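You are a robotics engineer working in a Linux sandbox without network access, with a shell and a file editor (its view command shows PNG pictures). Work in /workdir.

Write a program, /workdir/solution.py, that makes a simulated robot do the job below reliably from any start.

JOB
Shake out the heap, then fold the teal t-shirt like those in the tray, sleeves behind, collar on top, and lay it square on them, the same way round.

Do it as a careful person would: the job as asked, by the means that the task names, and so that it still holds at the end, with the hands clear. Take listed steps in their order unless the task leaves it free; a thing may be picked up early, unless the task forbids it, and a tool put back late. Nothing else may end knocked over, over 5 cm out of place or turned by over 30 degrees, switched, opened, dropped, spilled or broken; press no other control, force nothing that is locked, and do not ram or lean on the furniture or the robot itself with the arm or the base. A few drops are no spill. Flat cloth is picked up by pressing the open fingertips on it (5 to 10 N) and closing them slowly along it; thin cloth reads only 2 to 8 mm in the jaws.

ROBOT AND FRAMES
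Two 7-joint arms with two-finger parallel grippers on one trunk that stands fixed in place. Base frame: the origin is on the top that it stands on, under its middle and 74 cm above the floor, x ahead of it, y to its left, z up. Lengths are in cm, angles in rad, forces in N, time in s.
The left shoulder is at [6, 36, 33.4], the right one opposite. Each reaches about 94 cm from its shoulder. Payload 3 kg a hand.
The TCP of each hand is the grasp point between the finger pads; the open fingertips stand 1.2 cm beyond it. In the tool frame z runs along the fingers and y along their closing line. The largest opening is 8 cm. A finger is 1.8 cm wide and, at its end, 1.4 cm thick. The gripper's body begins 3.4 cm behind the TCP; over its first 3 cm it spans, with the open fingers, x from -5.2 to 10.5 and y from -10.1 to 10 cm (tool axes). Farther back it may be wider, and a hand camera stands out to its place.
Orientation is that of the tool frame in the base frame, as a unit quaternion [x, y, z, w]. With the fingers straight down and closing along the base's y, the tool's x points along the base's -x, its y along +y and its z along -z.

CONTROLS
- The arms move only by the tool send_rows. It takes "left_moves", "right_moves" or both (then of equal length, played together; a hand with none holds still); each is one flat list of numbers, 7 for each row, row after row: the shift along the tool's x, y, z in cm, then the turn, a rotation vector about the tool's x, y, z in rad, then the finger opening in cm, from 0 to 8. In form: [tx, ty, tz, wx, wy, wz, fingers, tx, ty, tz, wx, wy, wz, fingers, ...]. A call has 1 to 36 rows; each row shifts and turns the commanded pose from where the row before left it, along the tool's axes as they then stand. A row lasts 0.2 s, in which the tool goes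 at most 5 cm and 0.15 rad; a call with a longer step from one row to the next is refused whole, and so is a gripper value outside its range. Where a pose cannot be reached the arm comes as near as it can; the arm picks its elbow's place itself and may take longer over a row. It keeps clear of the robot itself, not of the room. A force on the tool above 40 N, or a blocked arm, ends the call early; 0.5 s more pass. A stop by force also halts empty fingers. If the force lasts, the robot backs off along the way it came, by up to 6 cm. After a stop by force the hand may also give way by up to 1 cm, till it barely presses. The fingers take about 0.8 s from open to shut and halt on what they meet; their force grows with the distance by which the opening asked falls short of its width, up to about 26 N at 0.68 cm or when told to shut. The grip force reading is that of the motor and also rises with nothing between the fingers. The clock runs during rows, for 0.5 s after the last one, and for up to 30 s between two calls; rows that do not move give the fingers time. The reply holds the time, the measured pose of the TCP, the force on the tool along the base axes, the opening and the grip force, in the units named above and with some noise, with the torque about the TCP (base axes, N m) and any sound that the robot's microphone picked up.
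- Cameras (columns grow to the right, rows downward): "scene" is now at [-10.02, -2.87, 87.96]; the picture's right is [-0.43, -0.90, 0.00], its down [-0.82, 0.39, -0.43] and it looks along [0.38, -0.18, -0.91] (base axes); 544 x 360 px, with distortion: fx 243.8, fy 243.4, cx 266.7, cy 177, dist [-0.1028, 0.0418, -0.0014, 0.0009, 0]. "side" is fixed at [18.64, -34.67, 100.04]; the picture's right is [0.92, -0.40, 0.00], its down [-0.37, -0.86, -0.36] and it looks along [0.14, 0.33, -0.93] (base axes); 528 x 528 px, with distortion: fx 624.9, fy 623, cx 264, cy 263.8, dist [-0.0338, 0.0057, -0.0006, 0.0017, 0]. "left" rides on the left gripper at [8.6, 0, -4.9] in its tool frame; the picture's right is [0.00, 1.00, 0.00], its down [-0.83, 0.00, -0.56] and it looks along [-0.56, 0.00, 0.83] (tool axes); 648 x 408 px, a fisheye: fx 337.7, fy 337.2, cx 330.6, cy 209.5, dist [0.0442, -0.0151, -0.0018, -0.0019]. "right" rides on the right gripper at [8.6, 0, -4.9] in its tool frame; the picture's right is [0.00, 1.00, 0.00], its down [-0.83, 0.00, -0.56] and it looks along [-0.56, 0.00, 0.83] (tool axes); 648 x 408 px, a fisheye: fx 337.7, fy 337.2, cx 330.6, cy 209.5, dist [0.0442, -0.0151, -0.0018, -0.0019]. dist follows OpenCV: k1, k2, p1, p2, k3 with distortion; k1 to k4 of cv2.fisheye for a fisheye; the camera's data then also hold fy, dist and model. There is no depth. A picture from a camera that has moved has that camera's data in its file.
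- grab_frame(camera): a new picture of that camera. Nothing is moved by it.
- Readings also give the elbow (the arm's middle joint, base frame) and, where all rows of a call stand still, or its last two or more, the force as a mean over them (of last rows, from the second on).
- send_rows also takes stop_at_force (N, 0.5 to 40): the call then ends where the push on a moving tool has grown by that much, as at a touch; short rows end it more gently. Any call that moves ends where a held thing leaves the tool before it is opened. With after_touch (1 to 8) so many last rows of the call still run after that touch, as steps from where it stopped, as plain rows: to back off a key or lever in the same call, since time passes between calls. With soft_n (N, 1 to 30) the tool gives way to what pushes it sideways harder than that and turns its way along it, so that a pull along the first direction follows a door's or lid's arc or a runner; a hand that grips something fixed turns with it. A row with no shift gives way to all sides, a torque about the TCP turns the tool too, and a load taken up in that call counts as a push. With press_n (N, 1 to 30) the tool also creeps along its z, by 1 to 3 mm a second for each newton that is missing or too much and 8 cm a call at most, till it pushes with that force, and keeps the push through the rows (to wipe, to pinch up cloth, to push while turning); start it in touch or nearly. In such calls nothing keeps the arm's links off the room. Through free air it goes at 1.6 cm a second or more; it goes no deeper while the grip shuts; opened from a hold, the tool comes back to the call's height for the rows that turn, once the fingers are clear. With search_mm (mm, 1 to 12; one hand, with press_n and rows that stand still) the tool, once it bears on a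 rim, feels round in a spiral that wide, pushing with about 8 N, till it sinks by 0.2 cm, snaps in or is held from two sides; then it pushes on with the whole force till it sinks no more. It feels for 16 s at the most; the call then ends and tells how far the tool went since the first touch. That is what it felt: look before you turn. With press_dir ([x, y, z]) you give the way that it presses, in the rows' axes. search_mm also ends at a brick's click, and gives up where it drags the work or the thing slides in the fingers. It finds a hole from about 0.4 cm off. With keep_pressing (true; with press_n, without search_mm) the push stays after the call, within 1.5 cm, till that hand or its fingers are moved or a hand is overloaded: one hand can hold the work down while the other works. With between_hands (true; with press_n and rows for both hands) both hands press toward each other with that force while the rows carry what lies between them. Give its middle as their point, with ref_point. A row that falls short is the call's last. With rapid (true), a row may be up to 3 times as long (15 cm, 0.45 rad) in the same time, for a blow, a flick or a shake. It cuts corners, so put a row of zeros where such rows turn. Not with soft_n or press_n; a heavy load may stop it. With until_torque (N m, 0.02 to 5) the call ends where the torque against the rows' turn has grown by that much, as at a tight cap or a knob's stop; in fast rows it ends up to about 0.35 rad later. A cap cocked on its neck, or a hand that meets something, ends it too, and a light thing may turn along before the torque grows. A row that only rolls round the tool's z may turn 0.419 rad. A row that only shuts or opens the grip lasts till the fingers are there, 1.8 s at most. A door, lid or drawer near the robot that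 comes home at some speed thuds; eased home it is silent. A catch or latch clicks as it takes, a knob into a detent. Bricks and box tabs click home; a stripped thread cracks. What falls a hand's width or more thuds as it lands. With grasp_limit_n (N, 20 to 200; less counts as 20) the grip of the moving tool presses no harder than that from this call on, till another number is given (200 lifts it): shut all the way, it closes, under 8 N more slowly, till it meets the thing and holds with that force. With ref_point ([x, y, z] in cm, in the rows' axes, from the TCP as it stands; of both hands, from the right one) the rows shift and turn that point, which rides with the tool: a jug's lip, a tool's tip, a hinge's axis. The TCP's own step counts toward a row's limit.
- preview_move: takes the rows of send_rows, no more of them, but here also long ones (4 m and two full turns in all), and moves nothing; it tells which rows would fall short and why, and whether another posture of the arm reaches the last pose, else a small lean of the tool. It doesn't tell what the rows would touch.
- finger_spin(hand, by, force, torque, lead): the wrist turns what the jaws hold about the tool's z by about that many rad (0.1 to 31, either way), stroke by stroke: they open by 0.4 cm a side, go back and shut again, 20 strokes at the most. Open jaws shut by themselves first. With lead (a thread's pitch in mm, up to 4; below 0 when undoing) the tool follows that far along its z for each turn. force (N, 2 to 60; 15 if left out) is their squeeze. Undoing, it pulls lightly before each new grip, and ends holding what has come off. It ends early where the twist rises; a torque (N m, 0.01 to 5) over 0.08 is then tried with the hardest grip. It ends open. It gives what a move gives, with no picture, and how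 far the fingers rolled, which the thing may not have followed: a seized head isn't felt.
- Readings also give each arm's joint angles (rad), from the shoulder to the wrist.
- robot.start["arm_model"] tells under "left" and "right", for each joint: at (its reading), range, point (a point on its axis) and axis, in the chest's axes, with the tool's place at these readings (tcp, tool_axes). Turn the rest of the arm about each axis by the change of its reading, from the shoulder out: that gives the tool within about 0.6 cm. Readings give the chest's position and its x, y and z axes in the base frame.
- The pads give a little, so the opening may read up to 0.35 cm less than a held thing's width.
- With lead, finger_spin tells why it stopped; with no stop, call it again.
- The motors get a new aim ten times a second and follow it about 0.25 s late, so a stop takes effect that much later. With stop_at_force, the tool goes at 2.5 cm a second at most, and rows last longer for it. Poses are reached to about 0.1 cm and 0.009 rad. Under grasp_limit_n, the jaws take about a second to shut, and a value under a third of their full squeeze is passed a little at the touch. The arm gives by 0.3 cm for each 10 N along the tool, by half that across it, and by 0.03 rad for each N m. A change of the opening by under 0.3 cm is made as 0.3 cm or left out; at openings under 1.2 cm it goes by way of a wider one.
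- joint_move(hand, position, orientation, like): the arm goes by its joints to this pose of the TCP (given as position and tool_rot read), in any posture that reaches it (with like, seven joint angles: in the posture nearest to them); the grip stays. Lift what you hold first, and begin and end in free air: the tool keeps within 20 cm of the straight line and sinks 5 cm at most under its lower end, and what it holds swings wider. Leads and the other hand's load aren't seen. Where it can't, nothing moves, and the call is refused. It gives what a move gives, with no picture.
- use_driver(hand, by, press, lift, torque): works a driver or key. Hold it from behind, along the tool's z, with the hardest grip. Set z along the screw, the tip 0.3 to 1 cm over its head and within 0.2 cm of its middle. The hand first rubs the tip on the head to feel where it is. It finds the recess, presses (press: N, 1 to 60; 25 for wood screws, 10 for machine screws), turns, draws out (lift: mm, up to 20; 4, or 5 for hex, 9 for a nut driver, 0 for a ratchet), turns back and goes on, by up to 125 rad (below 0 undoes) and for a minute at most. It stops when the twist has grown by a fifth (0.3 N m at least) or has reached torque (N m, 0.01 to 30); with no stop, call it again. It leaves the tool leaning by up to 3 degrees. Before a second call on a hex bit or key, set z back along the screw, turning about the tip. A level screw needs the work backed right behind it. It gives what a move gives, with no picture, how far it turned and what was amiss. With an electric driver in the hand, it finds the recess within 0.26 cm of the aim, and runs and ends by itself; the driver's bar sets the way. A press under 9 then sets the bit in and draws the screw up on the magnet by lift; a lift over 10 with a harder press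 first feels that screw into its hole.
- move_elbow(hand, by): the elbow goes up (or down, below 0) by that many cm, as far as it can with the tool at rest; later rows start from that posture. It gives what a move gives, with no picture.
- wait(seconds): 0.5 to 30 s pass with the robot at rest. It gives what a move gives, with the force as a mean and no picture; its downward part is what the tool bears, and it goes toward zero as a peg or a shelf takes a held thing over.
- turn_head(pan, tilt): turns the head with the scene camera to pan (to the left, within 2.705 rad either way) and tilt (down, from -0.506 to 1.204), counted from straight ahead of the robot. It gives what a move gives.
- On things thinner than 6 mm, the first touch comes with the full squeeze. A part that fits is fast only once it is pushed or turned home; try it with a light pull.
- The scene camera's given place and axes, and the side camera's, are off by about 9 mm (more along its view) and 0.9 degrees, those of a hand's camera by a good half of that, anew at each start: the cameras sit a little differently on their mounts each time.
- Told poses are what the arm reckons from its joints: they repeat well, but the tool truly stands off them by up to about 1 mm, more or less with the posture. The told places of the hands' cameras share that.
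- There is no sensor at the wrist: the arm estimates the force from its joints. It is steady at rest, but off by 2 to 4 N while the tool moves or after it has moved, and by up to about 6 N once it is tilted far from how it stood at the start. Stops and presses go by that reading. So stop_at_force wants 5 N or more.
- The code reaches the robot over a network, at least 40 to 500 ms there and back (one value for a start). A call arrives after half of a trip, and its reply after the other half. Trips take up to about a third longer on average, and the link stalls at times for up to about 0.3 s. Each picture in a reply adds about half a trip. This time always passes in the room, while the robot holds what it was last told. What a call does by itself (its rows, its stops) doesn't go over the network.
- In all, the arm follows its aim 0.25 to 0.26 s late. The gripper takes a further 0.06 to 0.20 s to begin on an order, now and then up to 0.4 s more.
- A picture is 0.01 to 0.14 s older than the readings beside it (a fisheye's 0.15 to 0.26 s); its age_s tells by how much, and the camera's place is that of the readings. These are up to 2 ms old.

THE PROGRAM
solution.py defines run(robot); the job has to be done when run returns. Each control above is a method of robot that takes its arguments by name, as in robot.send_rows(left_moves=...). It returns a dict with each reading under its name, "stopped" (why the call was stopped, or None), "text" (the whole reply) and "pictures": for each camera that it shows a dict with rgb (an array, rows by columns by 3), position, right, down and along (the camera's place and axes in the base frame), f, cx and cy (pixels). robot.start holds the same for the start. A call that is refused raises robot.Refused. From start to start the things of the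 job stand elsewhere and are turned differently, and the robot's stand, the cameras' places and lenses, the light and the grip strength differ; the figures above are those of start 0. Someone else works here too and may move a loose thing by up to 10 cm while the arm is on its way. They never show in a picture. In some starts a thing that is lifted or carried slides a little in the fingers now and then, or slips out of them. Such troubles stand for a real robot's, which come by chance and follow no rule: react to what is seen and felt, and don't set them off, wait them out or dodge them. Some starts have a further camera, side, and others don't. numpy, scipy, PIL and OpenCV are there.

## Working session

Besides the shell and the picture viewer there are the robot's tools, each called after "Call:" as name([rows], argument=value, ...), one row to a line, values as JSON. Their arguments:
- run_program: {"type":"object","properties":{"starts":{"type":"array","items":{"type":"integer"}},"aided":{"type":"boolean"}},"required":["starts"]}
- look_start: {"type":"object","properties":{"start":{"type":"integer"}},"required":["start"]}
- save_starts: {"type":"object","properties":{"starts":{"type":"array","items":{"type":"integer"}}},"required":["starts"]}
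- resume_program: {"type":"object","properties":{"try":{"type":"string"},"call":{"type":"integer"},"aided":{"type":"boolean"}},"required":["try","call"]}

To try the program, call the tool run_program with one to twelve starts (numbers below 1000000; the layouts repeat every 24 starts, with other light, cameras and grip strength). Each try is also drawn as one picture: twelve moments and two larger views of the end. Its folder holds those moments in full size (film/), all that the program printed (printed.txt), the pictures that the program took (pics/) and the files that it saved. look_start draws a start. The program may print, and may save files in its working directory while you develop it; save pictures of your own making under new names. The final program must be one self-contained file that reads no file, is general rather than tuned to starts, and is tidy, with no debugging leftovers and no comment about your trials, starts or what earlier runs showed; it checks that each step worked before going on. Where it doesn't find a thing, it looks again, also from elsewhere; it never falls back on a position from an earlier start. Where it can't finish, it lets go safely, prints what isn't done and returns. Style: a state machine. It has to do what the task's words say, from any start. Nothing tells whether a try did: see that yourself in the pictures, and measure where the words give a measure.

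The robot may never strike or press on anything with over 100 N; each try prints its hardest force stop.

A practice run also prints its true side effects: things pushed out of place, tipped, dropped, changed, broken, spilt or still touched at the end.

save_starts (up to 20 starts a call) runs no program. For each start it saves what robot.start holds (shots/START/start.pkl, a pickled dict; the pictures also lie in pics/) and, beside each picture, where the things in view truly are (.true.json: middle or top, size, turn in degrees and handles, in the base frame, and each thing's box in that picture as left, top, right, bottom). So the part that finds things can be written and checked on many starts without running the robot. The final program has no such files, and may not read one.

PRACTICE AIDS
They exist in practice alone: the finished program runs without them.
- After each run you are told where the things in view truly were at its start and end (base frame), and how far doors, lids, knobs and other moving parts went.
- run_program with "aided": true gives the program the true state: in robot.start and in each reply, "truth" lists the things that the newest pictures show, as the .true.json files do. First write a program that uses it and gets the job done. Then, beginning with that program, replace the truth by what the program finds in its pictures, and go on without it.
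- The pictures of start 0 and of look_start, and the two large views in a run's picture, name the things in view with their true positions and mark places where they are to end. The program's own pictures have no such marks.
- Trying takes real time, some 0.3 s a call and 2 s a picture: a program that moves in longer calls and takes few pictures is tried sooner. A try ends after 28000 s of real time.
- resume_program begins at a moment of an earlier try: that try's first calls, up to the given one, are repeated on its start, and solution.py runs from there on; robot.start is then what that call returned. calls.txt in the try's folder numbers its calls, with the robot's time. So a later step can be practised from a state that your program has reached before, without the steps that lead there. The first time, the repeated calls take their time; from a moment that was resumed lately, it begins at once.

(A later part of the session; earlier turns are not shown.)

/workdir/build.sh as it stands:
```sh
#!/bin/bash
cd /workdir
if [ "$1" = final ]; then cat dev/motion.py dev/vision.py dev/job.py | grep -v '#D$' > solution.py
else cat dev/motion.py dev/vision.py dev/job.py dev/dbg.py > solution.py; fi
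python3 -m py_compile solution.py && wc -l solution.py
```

```bash
cd /workdir && wc -l dev/*.py solution.py && cat dev/job.py
```

```text
   125 dev/base.py
    14 dev/dbg.py
    20 dev/e1.py
    64 dev/e2.py
    28 dev/e3.py
    22 dev/e4.py
    91 dev/e5.py
    29 dev/e6.py
    32 dev/f1.py
    55 dev/f2.py
    31 dev/f3.py
    31 dev/f4.py
    23 dev/f5.py
    16 dev/f6.py
    22 dev/f7.py
   116 dev/h.py
   511 dev/job.py
    18 dev/lib2.py
   152 dev/motion.py
   155 dev/vision.py
   832 solution.py
  2387 total


def find_neck(patch, origin, angle):
    """Refines where the neckline of a shirt with this hem lies: its dip and the misfit."""
    origin, angle, misfit = patch.fit(NECK_SHAPE, origin, angle)
    return local_frame(origin, angle)[0](NECK_DIP), misfit


def box_of(patch, angle):
    """The rectangle round a folded shirt that points about this way: middle, angle, width and length."""
    to_local = local_frame(patch.middle, angle)[1]
    uv = to_local(patch.outline)
    low, high = uv[:, 1].min(), uv[:, 1].max()
    flanks = uv[(uv[:, 1] > low + 4) & (uv[:, 1] < high - 4)]
    lines = [np.polyfit(*flanks[flanks[:, 0] * s > 0].T[::-1], 1) for s in (1, -1)]
    slope, offset = np.mean(lines, 0)
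    origin = local_frame(patch.middle, angle)[0]([offset, 0])
    to_base, to_local = local_frame(origin, angle + np.arctan(slope))
    low, high = np.quantile(to_local(patch.outline)[:, 1], [0.02, 0.98])
    return to_base([0, (low + high) / 2]), wrap(angle + np.arctan(slope)), lines[0][1] - lines[1][1], high - low


def calibrate(sightings, guess):
    """The camera's shift and turn on its bracket, and the place of a mark, from its pixels in several pictures."""
    def misfit(p):
        errors = [project(picture, p[6:], p[:6]) - pixel for picture, pixel in sightings]
        return np.concatenate([np.ravel(errors) / 0.6, p[:3] / [0.3, 0.3, 0.7], p[3:6] / 0.006, (p[6:] - guess) / 2.0])
    p = least_squares(misfit, [0, 0, 0, 0, 0, 0, *guess], x_scale=[1, 1, 1, 0.02, 0.02, 0.02, 1, 1, 1]).x
    log("calibrate", p[:3], p[3:6] * 57.3, p[6:], misfit(p)[:2 * len(sightings)] * 0.6)  #D
    return p[:6], p[6:]


# ---------------------------------------------------------------- the job

PARKED = np.array([44.0, -48.0, 28.0, 0.6, 0.0, 0.0])
APART = {"left": np.array([46.0, 24.0, 26.0, -0.8, 0.0, 0.0]), "right": np.array([46.0, -34.0, 26.0, 0.8, 0.0, 0.0])}
NEAREST = 21.0               # both hands can work side by side from this far ahead
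HELD_GAP = 0.1
MOST_SPREADS = 5


class Setback(Exception):
    """A step did not work out."""


def approach(side, pose, rise):
    """A pose this much higher, moved away from the shoulder as far as the arm needs."""
    outward = unit(pose[:2] - SHOULDER[side][:2])
    options = [pose + [*(shift * outward), rise, 0, 0, 0] for shift in range(20)]
    return min(options, key=lambda p: round(max(pose_strain(side, p) - pose_strain(side, pose), 0), 1))


def bar_poses(x, y, z, angle, half, lean=0.0):
    """Both hands facing each other across the point x, y, z, the line between them square to angle."""
    across = heading(angle + np.pi / 2)
    splay = np.clip((11.5 - half) / 20, 0, 0.3)
    poses = {}
    for side in SIDES:
        out = SIGN[side] * across
        poses[side] = easy_pose(side, [*([x, y] + half * out), z], angle - SIGN[side] * np.pi / 2,
                                [x, y] - half * out, lean=lean * heading(angle) - splay * out)
    return poses


def facing(left, right):
    """Pinch spots for two hands that face each other and close across the line between them."""
    angle = angle_of(left - right) - np.pi / 2
    return {"left": (left, wrap(angle) - np.pi / 2), "right": (right, wrap(angle) + np.pi / 2)}


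def pairings(a, b):
    """The ways to share two points between the hands without crossing the arms, the roomiest first."""
    options = [facing(left, right) for left, right in ((a, b), (b, a)) if left[1] - right[1] > -8]
    return sorted(options, key=lambda spots: -min(np.linalg.norm(spots[s][0] - SHOULDER[s][:2]) for s in SIDES))


class Job:
    """Each state does one step, checks it and returns the next state."""

    def __init__(self, robot):
        self.robot = robot
        self.arms = Arms(robot)
        self.mount = np.zeros(6)
        self.pile_middle = self.pile_angle = self.pile_size = None
        self.pile_top = 4.0
        self.lane = 0.0          # y of the line along which the shirt is laid out
        self.near = NEAREST      # x at which its hem is to lie
        self.sight = self.shirt = None      # the newest view with the shirt in it, and its patch there
        self.axis = None         # its hem's middle and the way to its collar
        self.handle = None       # a corner to hang it from, and the way inward from there
        self.grips = None        # where the hands let go of it last, the older hold first
        self.hold = None         # how two hands hold it: the older hand, half their span, how far it hangs
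        self.spreads = self.since_hang = self.misses = 0

    # ------------------------------------------------------------ moving

    def move(self, paths, **options):
        if not self.arms.move(paths, **options):
            raise Setback(self.arms.read["stopped"] or "a pose was out of reach")

    def route(self, paths):
        """A way through free air into these paths: together, one hand first or by parting. None if there is none."""
        now = {s: self.arms.pose(s) for s in SIDES}
        goal = {s: paths[s][0] if s in paths else now[s] for s in SIDES}
        leads = [[], [{**now, "right": goal["right"]}], [{**now, "left": goal["left"]}]]
        if len(paths) == 2:
            leads += [[APART], [{**now, "right": APART["right"]}, APART, {**APART, "left": goal["left"]}]]
        for lead in leads if len(paths) == 2 else leads[:1]:
            way = {s: [stop[s] for stop in lead] + list(paths[s]) for s in paths}
            if self.arms.can_move(way):
                return way
        log("no route", {s: np.round(p[-1], 2).tolist() for s, p in paths.items()}, self.arms.preview(paths)[:400])  #D
        return None

    def travel(self, paths, **options):
        way = self.route(paths)
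        if way is None:
            raise Setback("no way for the arms")
        self.move(way, **options)

    def pinch_paths(self, spots, height):
        paths = {}
        for side, (point, yaw) in spots.items():
            other = next((p for s, (p, _) in spots.items() if s != side), None)
            low = easy_pose(side, [*point, height], yaw, other, level=True)
            high = approach(side, low, 12.0)
            paths[side] = [easy_pose(side, high[:3], yaw, other, lean=low[4:]), approach(side, low, 3.0), low]
        return paths

    def pinch(self, choices, opening, height=2.2):
        """Pinches the cloth at the first set of spots within reach and returns that set's number."""
        for number, spots in enumerate(choices):
            way = self.route(self.pinch_paths(spots, height))
            if way is not None:
                break
        else:
            raise Setback("no place to pinch is within reach")
        self.move(way, opening=opening)
        settle = [opening] * (3 + int((height - 2.2) * 3))
        if not self.arms.fingers(spots, settle + list(np.linspace(opening, 0, 7)[1:]) + [0, 0], press_n=7):
            raise Setback("the pinch was stopped")
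        say(self.arms, "pinched")  #D
        self.check_hold(spots)
        return number

    def check_hold(self, sides):
        if min(self.arms.gap(s) for s in sides) < HELD_GAP:
            raise Setback("the cloth is not in the fingers")

    def lift(self, sides, rise):
        self.move({s: [approach(s, self.arms.pose(s), rise)] for s in sides})

    def release(self, sides, opening=3.5):
        self.arms.fingers(sides, [opening] * 4)
        self.lift(sides, 10.0)

    def shake(self, sides):
        self.move({s: [self.arms.pose(s) - [0, 0, d, 0, 0, 0] for d in (9, 9, 0, 0)] * 2 for s in sides},
                  step=14.0, rapid=True, rest=1)
        self.check_hold(sides)

    def bar(self):
        """The station of the two hands: x, y, z, angle, half their span and lean."""
        left, right = (self.arms.pose(s) for s in SIDES)
        across = left[:2] - right[:2]
        angle = wrap(angle_of(across) - np.pi / 2)
        return np.array([*(left + right)[:3] / 2, angle, np.linalg.norm(across) / 2, (left + right)[4:] @ heading(angle) / 2])

    def bar_paths(self, stations, step):
        chain, samples = np.vstack([self.bar(), stations]), []
        for a, b in zip(chain, chain[1:]):
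            length = np.linalg.norm(b[:3] - a[:3]) + abs(b[3] - a[3]) * b[4] + abs(b[4] - a[4])
            samples += list(np.linspace(a, b, int(max(length / step, abs(b[3] - a[3]) / 0.12)) + 2)[1:])
        poses = [bar_poses(*station) for station in samples]
        return {s: [p[s] for p in poses] for s in SIDES}

    def carry(self, stations, step=4.6, **options):
        """Takes both hands through these stations as if they held a bar."""
        self.move(self.bar_paths(stations, step), **options)

    def let_go(self):
        """Sets down whatever the hands still hold, in the middle of the table, and lifts them clear."""
        arms = self.arms
        for side in SIDES:
            if arms.opening[side] < 1 and (arms.gap(side) < HELD_GAP or arms.pose(side)[2] < 6):
                arms.fingers([side], [4.0] * 4)
        holding = [s for s in SIDES if arms.opening[s] < 1]
        for side in SIDES:
            if side not in holding and arms.pose(side)[2] < 12:
                arms.move({side: [approach(side, arms.pose(side), 10.0)]})
        if len(holding) == 2:
            half = self.bar()[4]
            arms.move(self.bar_paths([(58, self.lane, 36, 0, half, 0), (32, self.lane, 5, 0, half, 0)], 4.6))
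        elif holding:
            side, free = holding[0], SIDES[1 - SIDES.index(holding[0])]
            arms.move({free: [APART[free] + [0, 14 * SIGN[free], 0, 0, 0, 0]]})
            arms.move({side: [easy_pose(side, [44, -6 + SIGN[side] * y, z], -SIGN[side] * np.pi / 2)
                              for y, z in ((-18, 46), (18, 6))]})
        if holding:
            arms.fingers(holding, [4.0] * 4)
            arms.move({s: [approach(s, arms.pose(s), 10.0)] for s in holding})

    # ------------------------------------------------------------ looking

    def view(self, side, plane):
        reply = self.robot.grab_frame(camera=side)
        truth(reply)  #D
        return TopView(reply["pictures"][side], plane, self.mount)

    def look(self, target, height, plane=0.4, yaw=0.0, slant=0.0):
        self.travel({"left": [viewing_pose("left", target, height, yaw, slant)], "right": [PARKED]}, opening=8.0, rest=1)
        self.arms.raise_elbows()
        return self.view("left", plane)

    def loose_patch(self, view, least=150):
        """The largest teal patch that is not the pile."""
        for patch in view.patches:
            if patch.area > least and (np.linalg.norm(patch.middle - self.pile_middle) > 14 or patch.area > 600):
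                return patch
        return None

    def find_shirt(self, near, height=60.0):
        """Looks at the shirt from above; where it is missed or cut off, looks again from elsewhere."""
        places, patch = [(30.0, -22.0), (55.0, -22.0), (30.0, 12.0), (55.0, 12.0)], None
        for _ in range(6):
            self.sight = self.look(near, height)
            patch = self.loose_patch(self.sight)
            if patch is not None:
                middle = (patch.points.min(0) + patch.points.max(0)) / 2
                if not patch.cut or np.linalg.norm(middle - near) < 1.5:
                    break
                near, height = middle, 62.0
            elif places:
                near = np.array(places.pop(0))
        if patch is None:
            raise Setback("the shirt is not to be seen")
        self.shirt = patch
        return patch

    def pile_patch(self, view):
        """The patch that looks like a folded shirt with its print on top."""
        piles = [p for p in view.patches if 250 < p.area < 560 and p.motif_area > 8 and not p.cut
                 and p.area > 0.9 * cv2.contourArea(cv2.convexHull(p.outline.astype(np.float32)))]
        return max(piles, key=lambda p: p.middle[1], default=None)

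    def find_pile(self, near):
        """Looks at the pile from straight above, searching for it first if need be."""
        tries = [(near, 38.0), (near, 58.0), ((52.0, 30.0), 58.0), ((34.0, 30.0), 58.0), ((44.0, 0.0), 58.0)]
        while tries:
            target, height = tries.pop(0)
            view = self.look(target, height, self.pile_top - 0.7)
            patch = self.pile_patch(view)
            if patch is not None and height < 40:
                break
            if patch is not None:
                tries.insert(0, (patch.middle, 38.0))
        else:
            raise Setback("the pile is not to be seen")
        angle = angle_of(patch.motif.mean(0) - patch.middle)
        for _ in range(3):
            self.pile_middle, angle, *self.pile_size = box_of(patch, angle)
        self.pile_angle = angle
        log("pile", self.pile_middle, np.degrees(angle), np.array(self.pile_size), patch.area, patch.motif.mean(0) - self.pile_middle)  #D
        return patch

    # ------------------------------------------------------------ states

    def survey(self):
        """Finds the pile, and learns from its print how the hand camera sits."""
        mark = self.find_pile(np.array([45.0, 36.0])).motif.mean(0)
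        sightings = []
        for shift, height, yaw, slant in ((0, 24, -1.5, 0.8), (0, 24, 1.5, 0.8), (0, 38, 0, 0), (-20, 30, 0, 0), (-8, 58, 0, 0)):
            view = self.look(self.pile_middle + [0, shift], height, self.pile_top, yaw, slant)
            patch = self.pile_patch(view)
            if patch is not None and np.linalg.norm(patch.motif.mean(0) - mark) < 4.5:
                spot = np.array([*patch.motif.mean(0), view.height])
                sightings.append((view.picture, project(view.picture, spot, self.mount)))
        if len(sightings) < 3:
            raise Setback("the pile did not stay in view")
        self.mount, mark = calibrate(sightings, np.array([*mark, self.pile_top]))
        self.pile_top = mark[2]
        corners = local_frame(self.pile_middle, self.pile_angle)[0]([(-9.5, -11.5), (-9.5, 11.5)])
        self.lane = min(corners[:, 1].min() - 31.0, -4.0)
        log("lane", self.lane)  #D
        self.find_shirt(np.array([34.0, self.lane - 10]), 55.0)
        return self.shake_out

    def inspect(self):
        """Looks at how the shirt lies and chooses what to do with it."""
        patch = self.find_shirt(np.array([self.near + 22, self.lane]))
        self.near = np.clip(self.sight.table_end(self.lane) - 43.0, NEAREST, NEAREST + 5)
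        origin, angle, misfit = find_hem(patch)
        neck, neck_misfit = find_neck(patch, origin, angle)
        to_base, to_local = local_frame(origin, angle)
        skew, length = to_local(neck)
        log("inspect area", patch.area, "cut", patch.cut, "hem", origin, np.degrees(wrap(angle)), misfit, "neck", skew, length, neck_misfit, "motif", patch.motif_area, "near", self.near)  #D
        front_up, hem_near = patch.motif_area > 4, abs(wrap(angle)) < 1.0
        flat = misfit < 0.6 and neck_misfit < 0.65 and abs(skew) < 3 and abs(length - NECK_DIP[1]) < 2.0 and patch.area > 1200
        if flat and not front_up and abs(wrap(angle)) < 0.25 and abs(origin[0] - self.near) < 5:
            self.axis = origin, angle_of(neck - origin)
            return self.fold_sides
        if self.spreads >= MOST_SPREADS:
            return None
        self.axis = origin, angle
        if self.since_hang > 5 or (misfit > 0.75 and self.grips is None):
            return self.shake_out
        if misfit > 0.75:
            return self.take_corners
        if hem_near and front_up:
            sleeve = patch.outline[np.argmax(to_local(patch.outline) @ [-1, 0.45])]
            self.handle = sleeve, unit(patch.middle - sleeve)
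            return self.shake_out
        return self.take_shoulders if hem_near and self.grips is not None else self.take_hem

    def shake_out(self):
        """Shakes the shirt by one corner and draws it out over the table."""
        corners = [c[:2] for c in self.shirt.corners()[:5]]
        corners = corners[self.misses % len(corners):] + corners
        corners = [self.handle] + corners if self.handle else corners
        self.handle, self.grips, self.since_hang = None, None, 0
        self.pinch([{"left": (p + 2.0 * d, wrap(angle_of(d), middle_yaw("left", p), np.pi))} for p, d in corners], 4.5)
        self.lift(["left"], 10.0)
        self.move({"left": [easy_pose("left", [44, -18, 56], -np.pi / 2)]})
        self.arms.raise_elbows()
        self.shake(["left"])
        self.move({"left": [easy_pose("left", [44, y, z], -np.pi / 2) for y, z in ((-27, 49), (-14, 39), (2, 25), (16, 10))]})
        self.check_hold(["left"])
        return self.take_end

    def take_end(self):
        """Takes the end that hung lowest with the other hand; if the shirt hung doubled, hangs it anew from there."""
        hand = self.arms.pose("left")[:2]
        for attempt, distance in enumerate((34, 28, 34, 22)):
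            self.travel({"right": [viewing_pose("right", hand - [0, distance], 36.0, 1.2, other=hand)]}, opening=8.0, rest=1)
            patch = self.loose_patch(self.view("right", 0.8), 40)
            if patch is None:
                continue
            end = patch.outline[np.argmax(np.linalg.norm(patch.outline - hand, axis=1))]
            inward = unit(patch.points[np.linalg.norm(patch.points - end, axis=1) < 4].mean(0) - end)
            log("tail", end, inward)  #D
            if np.linalg.norm(end - hand) < 33:
                self.spreads += 1
                self.release(["left"])
                self.travel({"right": [PARKED]})
                self.shirt, self.handle = patch, (end, inward)
                return self.shake_out if self.spreads < MOST_SPREADS else None
            point = end + (1.8 + 0.5 * attempt) * inward
            try:
                self.pinch([{"right": (point, wrap(angle_of(hand - point), np.pi / 2))}], 4.5)
            except Setback:
                self.release(["right"])
                continue
            self.check_hold(SIDES)
            self.hold = "left", np.linalg.norm(point - hand) / 2 + 1.5, 33.0
            return self.spread
        raise Setback("the shirt's end could not be taken")

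    def take_corners(self):
        """Takes the corner that was held longest and the one that hung lowest."""
        anchor, other = self.grips
        self.grips = None
        across = heading(angle_of(anchor - other) + np.pi / 2)
        corners = [(p + 1.7 * d, sharp) for p, d, sharp in self.shirt.corners()]
        first = min(corners, key=lambda c: np.linalg.norm(c[0] - anchor) - 3 * c[1])[0]
        corners.sort(key=lambda c: -abs((c[0] - anchor) @ across) - 4 * c[1])
        choices = [spots for p, _ in corners if np.linalg.norm(p - first) > 22 for spots in pairings(first, p)][:4]
        spots = choices[self.pinch(choices, 4.5)]
        half = self.bar()[4]
        self.hold = "right" if spots["left"][0] is first else "left", half + 1.0, 33.0 if half > 18 else 40.0
        return self.spread

    def take_shoulders(self):
        """Takes the shoulders, to shake out a hem that has rolled or to free the collar."""
        to_base, to_local = local_frame(*self.axis)
        uv = to_local(self.shirt.outline)
        self.grips = None
        points = [uv[np.argmax(uv[:, 1] - 5 * np.abs(uv[:, 0] - u))] - [0, 1.2] for u in (13, -13)]
        self.pinch(pairings(*to_base(points)), 4.0)
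        self.hold = "left", self.bar()[4] + 0.3, 41.0
        return self.spread

    def take_hem(self):
        """Takes the two corners of the hem."""
        to_base = local_frame(*self.axis)[0]
        self.grips = None
        points = []
        for side in (1, -1):
            inward = unit(to_base([-side, 1]) - to_base([0, 0]))
            outside = to_base([side * HEM_CORNER[0], 0]) - 2 * inward
            corner = self.shirt.outline[np.argmin(np.linalg.norm(self.shirt.outline - outside, axis=1))]
            points.append(corner + (1.3 + 0.5 * min(self.misses, 2)) * inward)
        self.pinch(pairings(*points), 4.0)
        self.hold = "left", min(HEM_CORNER[0] - 1.2, self.bar()[4] + 1.5), 44.0
        return self.spread

    def spread(self):
        """Lifts the shirt by two corners, shakes it and lays it out toward the robot."""
        self.spreads, self.since_hang = self.spreads + 1, self.since_hang + 1
        older, half, drop = self.hold
        x, y, z, angle, now, _ = self.bar()
        lane = self.lane - max(half - 19, 0)
        far = self.near + 46 - 0.3 * (44 - drop)
        near = far - drop - 2
        self.carry([(np.clip(x, 32, 52), y, z + 9, angle, now, 0), (52, lane, drop + 10, 0, half, 0)], rest=1)
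        self.check_hold(SIDES)
        self.arms.raise_elbows()
        self.shake(SIDES)
        say(self.arms, "up")  #D
        self.carry([(far, lane, drop + 4, 0, half, 0)], rest=1)
        slope = [(0.74, 0.8), (0.52, 0.6), (0.35, 0.43), (0.15, 0.22)]
        self.carry([(near + a * (far - near), lane, b * drop, 0, half, 0) for a, b in slope] + [(near, lane, 3.0, 0, half, 0)], rest=1)
        say(self.arms, "laid")  #D
        self.grips = [self.arms.pose(s)[:2] for s in sorted(SIDES, key=lambda s: s != older)]
        self.release(SIDES)
        self.misses = 0
        return self.inspect

    def fold_sides(self):
        """Folds each side with its sleeve onto the back."""
        origin, angle = self.axis
        to_base, to_local = local_frame(origin, angle)
        crease = self.pile_size[0] / 2 + 0.6
        for side in (1, -1):
            uv = to_local(self.shirt.outline) * [side, 1]
            far, near = SIDES[::side]
            grips = {far: uv[np.argmax(uv[:, 0] + 0.45 * uv[:, 1])] - [1.5, 1.0], near: np.array([14.4, 1.6])}
            log("side", side, grips[far])  #D
            self.pinch([{s: (to_base(grips[s] * [side, 1]), angle) for s in SIDES}], 3.5)
            paths = {}
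            for hand in SIDES:
                (u, v), short = grips[hand], 1.7 if hand == far else 1.2
                flap = u - crease
                paths[hand] = [np.array([*to_base([side * (crease + a * flap + b * short), v]), z + c * flap, angle, 0, 0])
                               for a, b, z, c in ((0.6, 0, 1.5, 0.6), (-0.1, 0.2, 1.5, 0.75), (-0.7, 0.7, 2, 0.4), (-1, 1, 2.8, 0))]
            self.move(paths, step=2.5, rest=1)
            self.check_hold(SIDES)
            self.release(SIDES, 3.0)
        return self.fold_hem

    def measure(self, height):
        """Looks at the partly folded shirt: the middle of its near end, its angle, width and length."""
        origin, angle = self.axis
        patch = self.find_shirt(self.shirt.middle if height < 50 else origin + 22 * heading(angle), height)
        middle, angle, width, length = box_of(patch, angle)
        to_base, to_local = local_frame(middle, angle)
        u, v = to_local(patch.outline).T
        start = np.median(v[(np.abs(u) < 7.5) & (v < 0)])
        self.axis = to_base([0, start]), angle
        log("measure", *self.axis, "width", width, "length", v.max() - start, "out", np.abs(u).max() - width / 2)  #D
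        return width, v.max() - start, np.abs(u).max() - width / 2

    def fold_hem(self):
        """Folds the hem up to the shoulders."""
        width, length, _ = self.measure(56.0)
        origin, angle = self.axis
        to_base = local_frame(origin, angle)[0]
        half = width / 2 - 2.0
        self.pinch([facing(to_base([half, 1.5]), to_base([-half, 1.5]))], 4.5, 2.6)
        end = min(2 * (length - self.pile_size[1]) - 5.0, length - 3.7)
        arc = [(0.15, 8, 0), (0.35, 13, 0), (0.57, 13.5, -0.1), (0.8, 9, -0.25), (1.0, 4.2, -0.3)]
        self.carry([(*to_base([0, a * end]), z, angle, half, lean) for a, z, lean in arc], 3.0, rest=1)
        say(self.arms, "landed")  #D
        self.check_hold(SIDES)
        self.release(SIDES, 3.5)
        self.axis = to_base([0, length / 2]), angle
        self.shirt.middle = to_base([0, 0.75 * length])
        return self.stack

    def stack(self):
        """Lifts the packet by its fold and lays it on the pile, turned over so that the collar is on top."""
        self.find_pile(self.pile_middle)
        width, length, _ = self.measure(38.0)
        origin, angle = self.axis
        to_base = local_frame(origin, angle)[0]
        half = width / 2 - 2.0
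        self.pinch([facing(to_base([half, 2.0]), to_base([-half, 2.0]))], 5.0, 3.0)
        self.carry([(*to_base([0, v]), z, angle, half, 0) for v, z in ((3, 8), (9, 18), (14, 25), (14, 31))], 3.5)
        self.check_hold(SIDES)
        to_base = local_frame(self.pile_middle, self.pile_angle)[0]
        def over_pile(v, z, lean):
            return (*to_base([0, v]), self.pile_top + 0.9 + z, self.pile_angle, half, lean)
        self.carry([over_pile(-12.5, 25.5, -0.3)], 3.5, rest=2)
        self.check_hold(SIDES)
        self.carry([over_pile(*p) for p in ((-12.5, 20.4, -0.3), (-7, 19, -0.3), (-1, 14.4, -0.2), (4, 8.4, -0.1), (8.2, 3.2, 0))], 2.5, rest=1)
        say(self.arms, "stacked")  #D
        self.arms.fingers(SIDES, [3.5] * 3)
        self.carry([over_pile(9.7, 4.4, 0), over_pile(9.7, 10, 0)], 2.0)
        return self.check

    def check(self):
        self.look(self.pile_middle, 38.0, self.pile_top + 1.0)
        pb = local_frame(self.pile_middle, self.pile_angle)[0]  #D
        self.move({"left": [np.array([*pb([-18, 0]), 16, self.pile_angle + 0.9, *(heading(self.pile_angle + 1.57) * 0.3)])]}, rest=1); self.robot.grab_frame(camera="left")  #D
        self.travel({"left": [APART["left"] + [0, -20, 5, 0, 0, 0]]})
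        return None


def run(robot):
    job = Job(robot)
    state, setbacks = job.survey, 0
    while state is not None:
        say(job.arms, "STATE " + state.__name__)  #D
        try:
            state = state()
        except (Setback, robot.Refused) as trouble:
            log("SETBACK", trouble)  #D
            setbacks += 1
            job.misses += 1
            job.let_go()
            job.arms.raise_elbows()
            state = None if setbacks > 3 else job.survey if job.shirt is None else job.inspect
```

```bash
cd /workdir && cat dev/motion.py dev/vision.py dev/dbg.py
```

```text
import time
import numpy as np
import cv2
from scipy import ndimage
from scipy.optimize import least_squares
from scipy.spatial.transform import Rotation

SIDES = ("left", "right")
SIGN = {"left": 1.0, "right": -1.0}
SHOULDER = {s: np.array([6.0, 36.0 * SIGN[s], 33.4]) for s in SIDES}
UPPER_ARM, FOREARM, WRIST_OFFSET, HAND_LENGTH = 32.66, 39.28, 8.8, 20.7
LEANS = np.mgrid[-1.2:1.21:0.05, -1.2:1.21:0.05].reshape(2, -1).T
LEANS = LEANS[np.hypot(*LEANS.T) < 1.25]


def unit(v):
    v = np.asarray(v, float)
    return v / np.maximum(np.linalg.norm(v, axis=-1, keepdims=True), 1e-9)


def heading(angle):
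    return np.array([np.cos(angle), np.sin(angle)])


def angle_of(v):
    return float(np.arctan2(v[1], v[0]))


def wrap(angle, about=0.0, period=2 * np.pi):
    return about + (angle - about + period / 2) % period - period / 2


def finger_axis(lean):
    """Direction of the fingers for a lean (the angle they point forward and to the left)."""
    size = np.linalg.norm(lean, axis=-1, keepdims=True)
    return np.concatenate([unit(lean) * np.sin(size), -np.cos(size)], -1)


def tool_matrix(pose):
    """A pose is x, y, z, yaw, lean x, lean y; at yaw 0 the camera is behind the fingers and looks ahead."""
    upright = Rotation.from_euler("z", pose[3]) * Rotation.from_quat([0, 1, 0, 0])
    return (Rotation.from_rotvec([pose[5], -pose[4], 0]) * upright).as_matrix()


def middle_yaw(side, point):
    """The yaw at which the last joint is in the middle of its range."""
    return angle_of(np.asarray(point[:2]) - SHOULDER[side][:2]) - 0.79 * SIGN[side]


def strain(side, point, leans, other=None):
    """How far (cm) each lean leaves the arm from an easy posture: in reach, the elbow away
    from the wall behind, and the wrist on its own side of the other hand."""
    z = finger_axis(leans)
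    d = point - HAND_LENGTH * z - SHOULDER[side]
    d = d - WRIST_OFFSET * unit(d - z * np.sum(d * z, -1, keepdims=True))
    span = np.linalg.norm(d, axis=-1)
    bend = np.arccos(np.clip((UPPER_ARM ** 2 + span ** 2 - FOREARM ** 2) / (2 * UPPER_ARM * span), -1, 1))
    rise = np.arctan2(d[:, 2], np.hypot(d[:, 0], d[:, 1]))
    elbow_back = -UPPER_ARM * np.cos(rise + bend)
    total = np.maximum(22.5 - span, 0) + np.maximum(span - 69.0, 0) + np.maximum(elbow_back - 14.0, 0)
    if other is not None:
        apart = point[:2] - np.asarray(other[:2])
        total = total + np.maximum(11.5 - np.linalg.norm(apart) / 2 + 26.0 * (z[:, :2] @ unit(apart)), 0)
    return total


def easy_pose(side, point, yaw, other=None, level=False, lean=(0.0, 0.0)):
    """The pose at this point whose lean is nearest to the one wished and easy for the arm.
    With level, it leans only about the closing line, so both fingertips stay equally high."""
    point = np.asarray(point, float)
    leans = np.outer(np.arange(-0.8, 0.81, 0.05), heading(yaw)) if level else LEANS
    cost = np.sum((leans - lean) ** 2, 1) + 0.5 * strain(side, point, leans, other)
    return np.array([*point, yaw, *leans[np.argmin(cost)]])


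def pose_strain(side, pose, other=None):
    return float(strain(side, pose[:3], pose[None, 4:6], other)[0])


class Arms:
    """Sends pose paths to the robot and keeps its newest readings."""

    def __init__(self, robot):
        self.robot = robot
        self.read = robot.start
        self.opening = {s: float(np.clip(robot.start[s + "_finger_gap"], 0, 8)) for s in SIDES}

    def gap(self, side):
        return self.read[side + "_finger_gap"]

    def pose(self, side):
        point = np.array(self.read[side + "_position"], float)
        turn = Rotation.from_quat(self.read[side + "_tool_rot"])
        z = turn.as_matrix()[:, 2]
        lean = unit(z[:2]) * np.arccos(np.clip(-z[2], -1, 1))
        x = (Rotation.from_rotvec([lean[1], -lean[0], 0]).inv() * turn).as_matrix()[:, 0]
        return np.array([*point, wrap(angle_of(-x), middle_yaw(side, point)), *lean])

    def send(self, rows, **options):
        """Plays rows; tells whether all of them ran."""
        for first in range(0, len(next(iter(rows.values()))), 36):
            part = {s: np.asarray(r, float)[first:first + 36] for s, r in rows.items()}
            self.read = self.robot.send_rows(**{s + "_moves": r.ravel().tolist() for s, r in part.items()}, **options)
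            self.opening.update({s: r[-1, 6] for s, r in part.items()})
            if self.read["stopped"] or "out of reach" in self.read["text"]:
                log("SHORT", self.read["stopped"], [l for l in self.read["text"].split("\n") if "out of reach" in l], [(np.round(self.pose(s), 2).tolist(), self.read[s + "_elbow"], self.read[s + "_joint angles"]) for s in SIDES] if "outside" in str(self.read["stopped"]) or "robot" in str(self.read["stopped"]) else "")  #D
                return False
        return True

    def rows(self, paths, step, turn, rest=0, opening=None):
        """Rows that take the hands in step through their lists of poses."""
        chains = {s: np.vstack([self.pose(s), p]) for s, p in paths.items()}
        legs = np.stack([np.diff(c, axis=0) for c in chains.values()])
        swing = np.abs(legs[..., 3]) + np.linalg.norm(legs[..., 4:], axis=-1)
        counts = np.maximum(np.linalg.norm(legs[..., :3], axis=-1) / step, swing / turn).max(0)
        counts = np.maximum(np.ceil(counts), 1).astype(int)
        rows = {}
        for side, chain in chains.items():
            poses = [chain[0]]
            for a, b, n in zip(chain, chain[1:], counts):
                poses += list(np.linspace(a, b, n + 1)[1:])
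            poses += [chain[-1]] * rest
            frames = [tool_matrix(p) for p in poses]
            grip = self.opening[side] if opening is None else opening
            rows[side] = [[*(A.T @ (b[:3] - a[:3])), *Rotation.from_matrix(A.T @ B).as_rotvec(), grip]
                          for a, b, A, B in zip(poses, poses[1:], frames, frames[1:])]
        return rows

    def move(self, paths, step=4.8, turn=0.14, rest=0, opening=None, **options):
        return self.send(self.rows(paths, step, turn, rest, opening), **options)

    def preview(self, paths):
        rows = self.rows(paths, 20.0, 0.6)
        return self.robot.preview_move(**{s + "_moves": np.ravel(r).tolist() for s, r in rows.items()})["text"]

    def can_move(self, paths):
        return "every row is in reach" in self.preview(paths)

    def fingers(self, sides, openings, **options):
        """One row for each opening; a slight roll keeps the rows at their usual length."""
        rows = [[0, 0, 0, 0, 0, 0.002 * (-1) ** i, g] for i, g in enumerate(openings)]
        return self.send({s: rows for s in sides}, **options)

    def raise_elbows(self):
        """Brings back up an elbow that has swung out to the side."""
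        for side in SIDES:
            pose = self.pose(side)
            across = heading(angle_of((pose[:3] - HAND_LENGTH * finger_axis(pose[4:]) - SHOULDER[side])[:2]) + np.pi / 2)
            off = (np.array(self.read[side + "_elbow"]) - SHOULDER[side])[:2] @ across
            if abs(off) > 6.0:
                self.read = self.robot.move_elbow(hand=side, by=15.0)
                log("elbow", side, off, self.read[side + "_elbow"])  #D


# ---------------------------------------------------------------- seeing

CAMERA_AT = np.array([8.6, 0.0, -4.9])
CLEAR_ROWS = 0.70            # share of a hand picture that lies above the fingers
CLEAR_MIDDLE = 0.435         # angle between the fingers and the middle of that share
MAP_LOW, MAP_HIGH, MAP_SCALE = np.array([4.0, -56.0]), np.array([78.0, 72.0]), 5.0


def project(picture, points, mount=np.zeros(6)):
    """Pixels of base-frame points in a hand picture; mount is the camera's shift and turn on its bracket."""
    axes = np.array([picture["right"], picture["down"], picture["along"]])
    d = ((points - np.asarray(picture["position"])) @ axes.T - mount[:3]) @ Rotation.from_rotvec(mount[3:]).as_matrix()
    radius = np.maximum(np.hypot(d[..., 0], d[..., 1]), 1e-9)
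    angle = np.arctan2(radius, d[..., 2])
    scale = angle * np.polyval([*picture["dist"][::-1], 1.0], np.minimum(angle, 1.3) ** 2) / radius
    return np.stack([picture["cx"] + picture["f"] * d[..., 0] * scale,
                     picture["cy"] + picture["fy"] * d[..., 1] * scale], -1)


def to_map(points):
    return (np.asarray(points) - MAP_LOW) * MAP_SCALE


def from_map(cells):
    return np.asarray(cells) / MAP_SCALE + MAP_LOW


def local_frame(origin, angle):
    """Functions between base points and (to the left, ahead) coordinates of a pose on the table."""
    axes = np.array([heading(angle + np.pi / 2), heading(angle)])
    return lambda uv: np.asarray(uv) @ axes + origin, lambda xy: (np.asarray(xy) - origin) @ axes.T


def dense(corners, spacing=0.5):
    """Evenly spaced points along a chain of corners."""
    corners = np.asarray(corners, float)
    run = np.concatenate([[0], np.cumsum(np.linalg.norm(np.diff(corners, axis=0), axis=1))])
    at = np.arange(0, run[-1], spacing)
    return np.column_stack([np.interp(at, run, c) for c in corners.T])


class Patch:
    """One teal region of a top view."""

    def __init__(self, teal, white, unseen):
        self.mask = ndimage.binary_fill_holes(teal)
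        self.points = from_map(np.argwhere(self.mask))
        self.area = len(self.points) / MAP_SCALE ** 2
        self.middle = self.points.mean(0)
        self.cut = bool((ndimage.binary_dilation(self.mask, iterations=2) & unseen).any())
        self.motif = from_map(np.argwhere(self.mask & ~teal & white))
        self.motif_area = len(self.motif) / MAP_SCALE ** 2
        cells = self.mask.astype(np.uint8)
        self.depths = (cv2.distanceTransform(cells, cv2.DIST_L2, 5)
                       - cv2.distanceTransform(1 - cells, cv2.DIST_L2, 5)) / MAP_SCALE
        ring = max(cv2.findContours(cells, cv2.RETR_EXTERNAL, cv2.CHAIN_APPROX_NONE)[0], key=len)[:, 0, ::-1]
        ring = ndimage.gaussian_filter1d(from_map(ring), 1.2, axis=0, mode="wrap")
        self.outline = dense(np.vstack([ring, ring[:1]]), 0.25)

    def depth(self, points):
        """How far inside the outline the points lie; below zero outside."""
        return ndimage.map_coordinates(self.depths, to_map(np.atleast_2d(points)).T, order=1, mode="nearest")

    def corners(self):
        """Corners that stick out, as (point, direction inward, sharpness in rad), the sharpest first."""
        ring = self.outline
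        sharp = np.zeros(len(ring))
        for n in (6, 14):
            back, ahead = unit(np.roll(ring, n, 0) - ring), unit(np.roll(ring, -n, 0) - ring)
            bulges = self.depth((np.roll(ring, n, 0) + np.roll(ring, -n, 0)) / 2) > 0
            sharp += np.where(bulges, np.pi - np.arccos(np.clip(np.sum(back * ahead, 1), -1, 1)), 0) / 2
        peaks = np.flatnonzero((sharp == ndimage.maximum_filter1d(sharp, 21, mode="wrap")) & (sharp > 0.6))
        return [(ring[i], unit(back[i] + ahead[i]), sharp[i]) for i in peaks[np.argsort(-sharp[peaks])]]

    def fit(self, shape, origin, angle):
        """Lays a chain of points on the outline, from a first guess: origin, angle and the mean misfit."""
        def misfit(p):
            return self.depth(local_frame(p[:2], p[2])[0](shape))
        p = least_squares(misfit, [*origin, angle], loss="soft_l1", f_scale=0.5, x_scale=[1, 1, 0.05], max_nfev=15).x
        return p[:2], p[2], float(np.abs(misfit(p)).mean())


class TopView:
    """A hand picture redrawn as seen from straight above a level plane."""

    def __init__(self, picture, height, mount):
        self.picture, self.height = picture, height
        size = ((MAP_HIGH - MAP_LOW) * MAP_SCALE).astype(int)
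        ground = from_map(np.moveaxis(np.indices(size), 0, -1))
        pixels = project(picture, np.dstack([ground, np.full(size, height)]), mount).astype(np.float32)
        rows, columns = picture["rgb"].shape[:2]
        unseen = (pixels < 1).any(-1) | (pixels[..., 0] > columns - 2) | (pixels[..., 1] > CLEAR_ROWS * rows)
        rgb = cv2.remap(picture["rgb"], pixels[..., 0], pixels[..., 1], cv2.INTER_LINEAR).astype(np.float32)
        rgb = cv2.GaussianBlur(rgb, (0, 0), 0.9) + 1.0
        seen = rgb[~unseen][::7]
        spread = np.ptp(seen, axis=1) / seen.mean(1)
        grey = np.median(seen[spread <= max(0.25, np.quantile(spread, 0.2))], axis=0)
        self.rgb = rgb = rgb / grey
        tint = ((rgb[..., 1] + rgb[..., 2]) / 2 - rgb[..., 0]) / rgb.sum(-1)
        teal = ndimage.binary_opening((tint > 0.075) & (rgb[..., 1] > 1.15 * rgb[..., 0]) & ~unseen, iterations=2)
        white = rgb[..., 0] > 1.5 * np.median(rgb[teal, 0]) if teal.any() else teal
        self.brown = ndimage.binary_opening((tint < -0.05) & ~unseen, iterations=1)
        self.unseen = unseen
        labels, count = ndimage.label(teal)
        areas = ndimage.sum_labels(teal, labels, np.arange(1, count + 1)) / MAP_SCALE ** 2
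        self.patches = [Patch(labels == i + 1, white, unseen) for i in np.argsort(-areas)[:4] if areas[i] > 40]

    def table_end(self, lane):
        """How far ahead the table reaches along this line, as far as the view shows."""
        row, first = to_map([45.0, lane - 20]).astype(int)
        beyond = (self.brown | self.unseen)[row:, first:first + int(40 * MAP_SCALE)].mean(1) > 0.3
        return 45.0 + np.argmax(np.append(beyond, True)) / MAP_SCALE


def viewing_pose(side, target, height, yaw=0.0, slant=0.0, other=None):
    """A pose whose camera, at this height, has the target in the middle, seen at this slant or as near it as is easy."""
    poses = []
    for angle in slant + np.arange(0, 0.7, 0.04):
        pose = np.array([0, 0, 0, yaw, *(heading(yaw) * (angle - CLEAR_MIDDLE))])
        camera = [*(np.asarray(target[:2]) - heading(yaw) * height * np.tan(min(angle, 1.0))), height]
        pose[:3] = camera - tool_matrix(pose) @ CAMERA_AT
        poses.append(pose)
    return min(poses, key=lambda p: round(pose_strain(side, p, other), 1))


# ---------------------------------------------------------------- the shirt's shape

# Half the outline of the flat shirt: to the side of its middle line, and up from the hem.
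HEM_CORNER, ARMPIT, CUFF_LOW, CUFF_HIGH = (15.5, 0.0), (15.6, 25.3), (19.5, 25.0), (23.8, 33.5)
SHOULDER_END, NECK_PEAK, NECK_DIP = (13.0, 39.5), (5.1, 43.0), (0.0, 40.8)


def both_sides(half):
    points = dense(half, 1.0)
    return np.vstack([points, points * [-1, 1]])


HEM_SHAPE = both_sides([(0.5, 0), HEM_CORNER, (HEM_CORNER[0], 18.0)])
NECK_SHAPE = both_sides([(11.0, 40.4), NECK_PEAK, (3.0, 41.3), NECK_DIP])


def find_hem(patch):
    """The best place for the hem and the sides above it: the hem's middle, the way to the collar, the misfit."""
    guesses = []
    for angle in np.arange(0, 2 * np.pi, 0.1):
        to_base, to_local = local_frame(patch.middle, angle)
        u, v = to_local(patch.outline).T
        band = u[(v > v.min() + 4) & (v < v.min() + 16)]
        if len(band):
            origin = to_base([(band.min() + band.max()) / 2, v.min() + 0.5])
            guesses.append((np.abs(patch.depth(local_frame(origin, angle)[0](HEM_SHAPE))).mean(), angle, origin))
    guesses.sort(key=lambda g: g[0])
    return min((patch.fit(HEM_SHAPE, origin, angle) for _, angle, origin in guesses[:4]), key=lambda f: f[2])

_T0 = time.time()
def log(*a):
    with open("log.txt", "a") as f:
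        print(*[np.round(x, 2).tolist() if isinstance(x, np.ndarray) else (round(float(x), 2) if isinstance(x, (float, np.floating)) else x) for x in a], file=f)
def say(g, tag):
    r = g.read
    log(f"[{tag}] t={r['clock']} real={time.time()-_T0:.0f}", *[f"{s[0].upper()} {np.round(g.pose(s),2).tolist()} gap={r[s+'_finger_gap']} F={r[s+'_contact_force']}" for s in SIDES])
def truth(r, tag=""):
    for t in r.get("truth") or []:
        if t["name"] == "teal t-shirt":
            log("  TRUTH", tag, {k: t[k] for k in ("centre", "top_z", "own_corners", "neck", "lies_open") if k in t})
def snap(g, cam, tag=""):
    truth(g.robot.grab_frame(camera=cam), tag)
```

```bash
cd /workdir && ./build.sh && python3 tmp/mock.py | tail -5
```

```text
832 solution.py
[stacked] t=161.9 real=1 L [52.42, 44.38, 8.08, -1.79, -0.05, -0.2] gap=0.4 F=[0.0, 0.0, 0.0] R [49.01, 29.05, 8.08, 1.35, 0.05, 0.2] gap=0.4 F=[0.0, 0.0, 0.0]
[STATE check] t=164.7 real=1 L [53.89, 44.06, 14.88, -1.79, -0.05, -0.2] gap=3.5 F=[0.0, 0.0, 0.0] R [50.48, 28.73, 14.88, 1.35, 0.05, 0.2] gap=3.5 F=[0.0, 0.0, 0.0]
elbow left -10.82 [19.23, 25.81, 61.51]

1.4273779392242432
```

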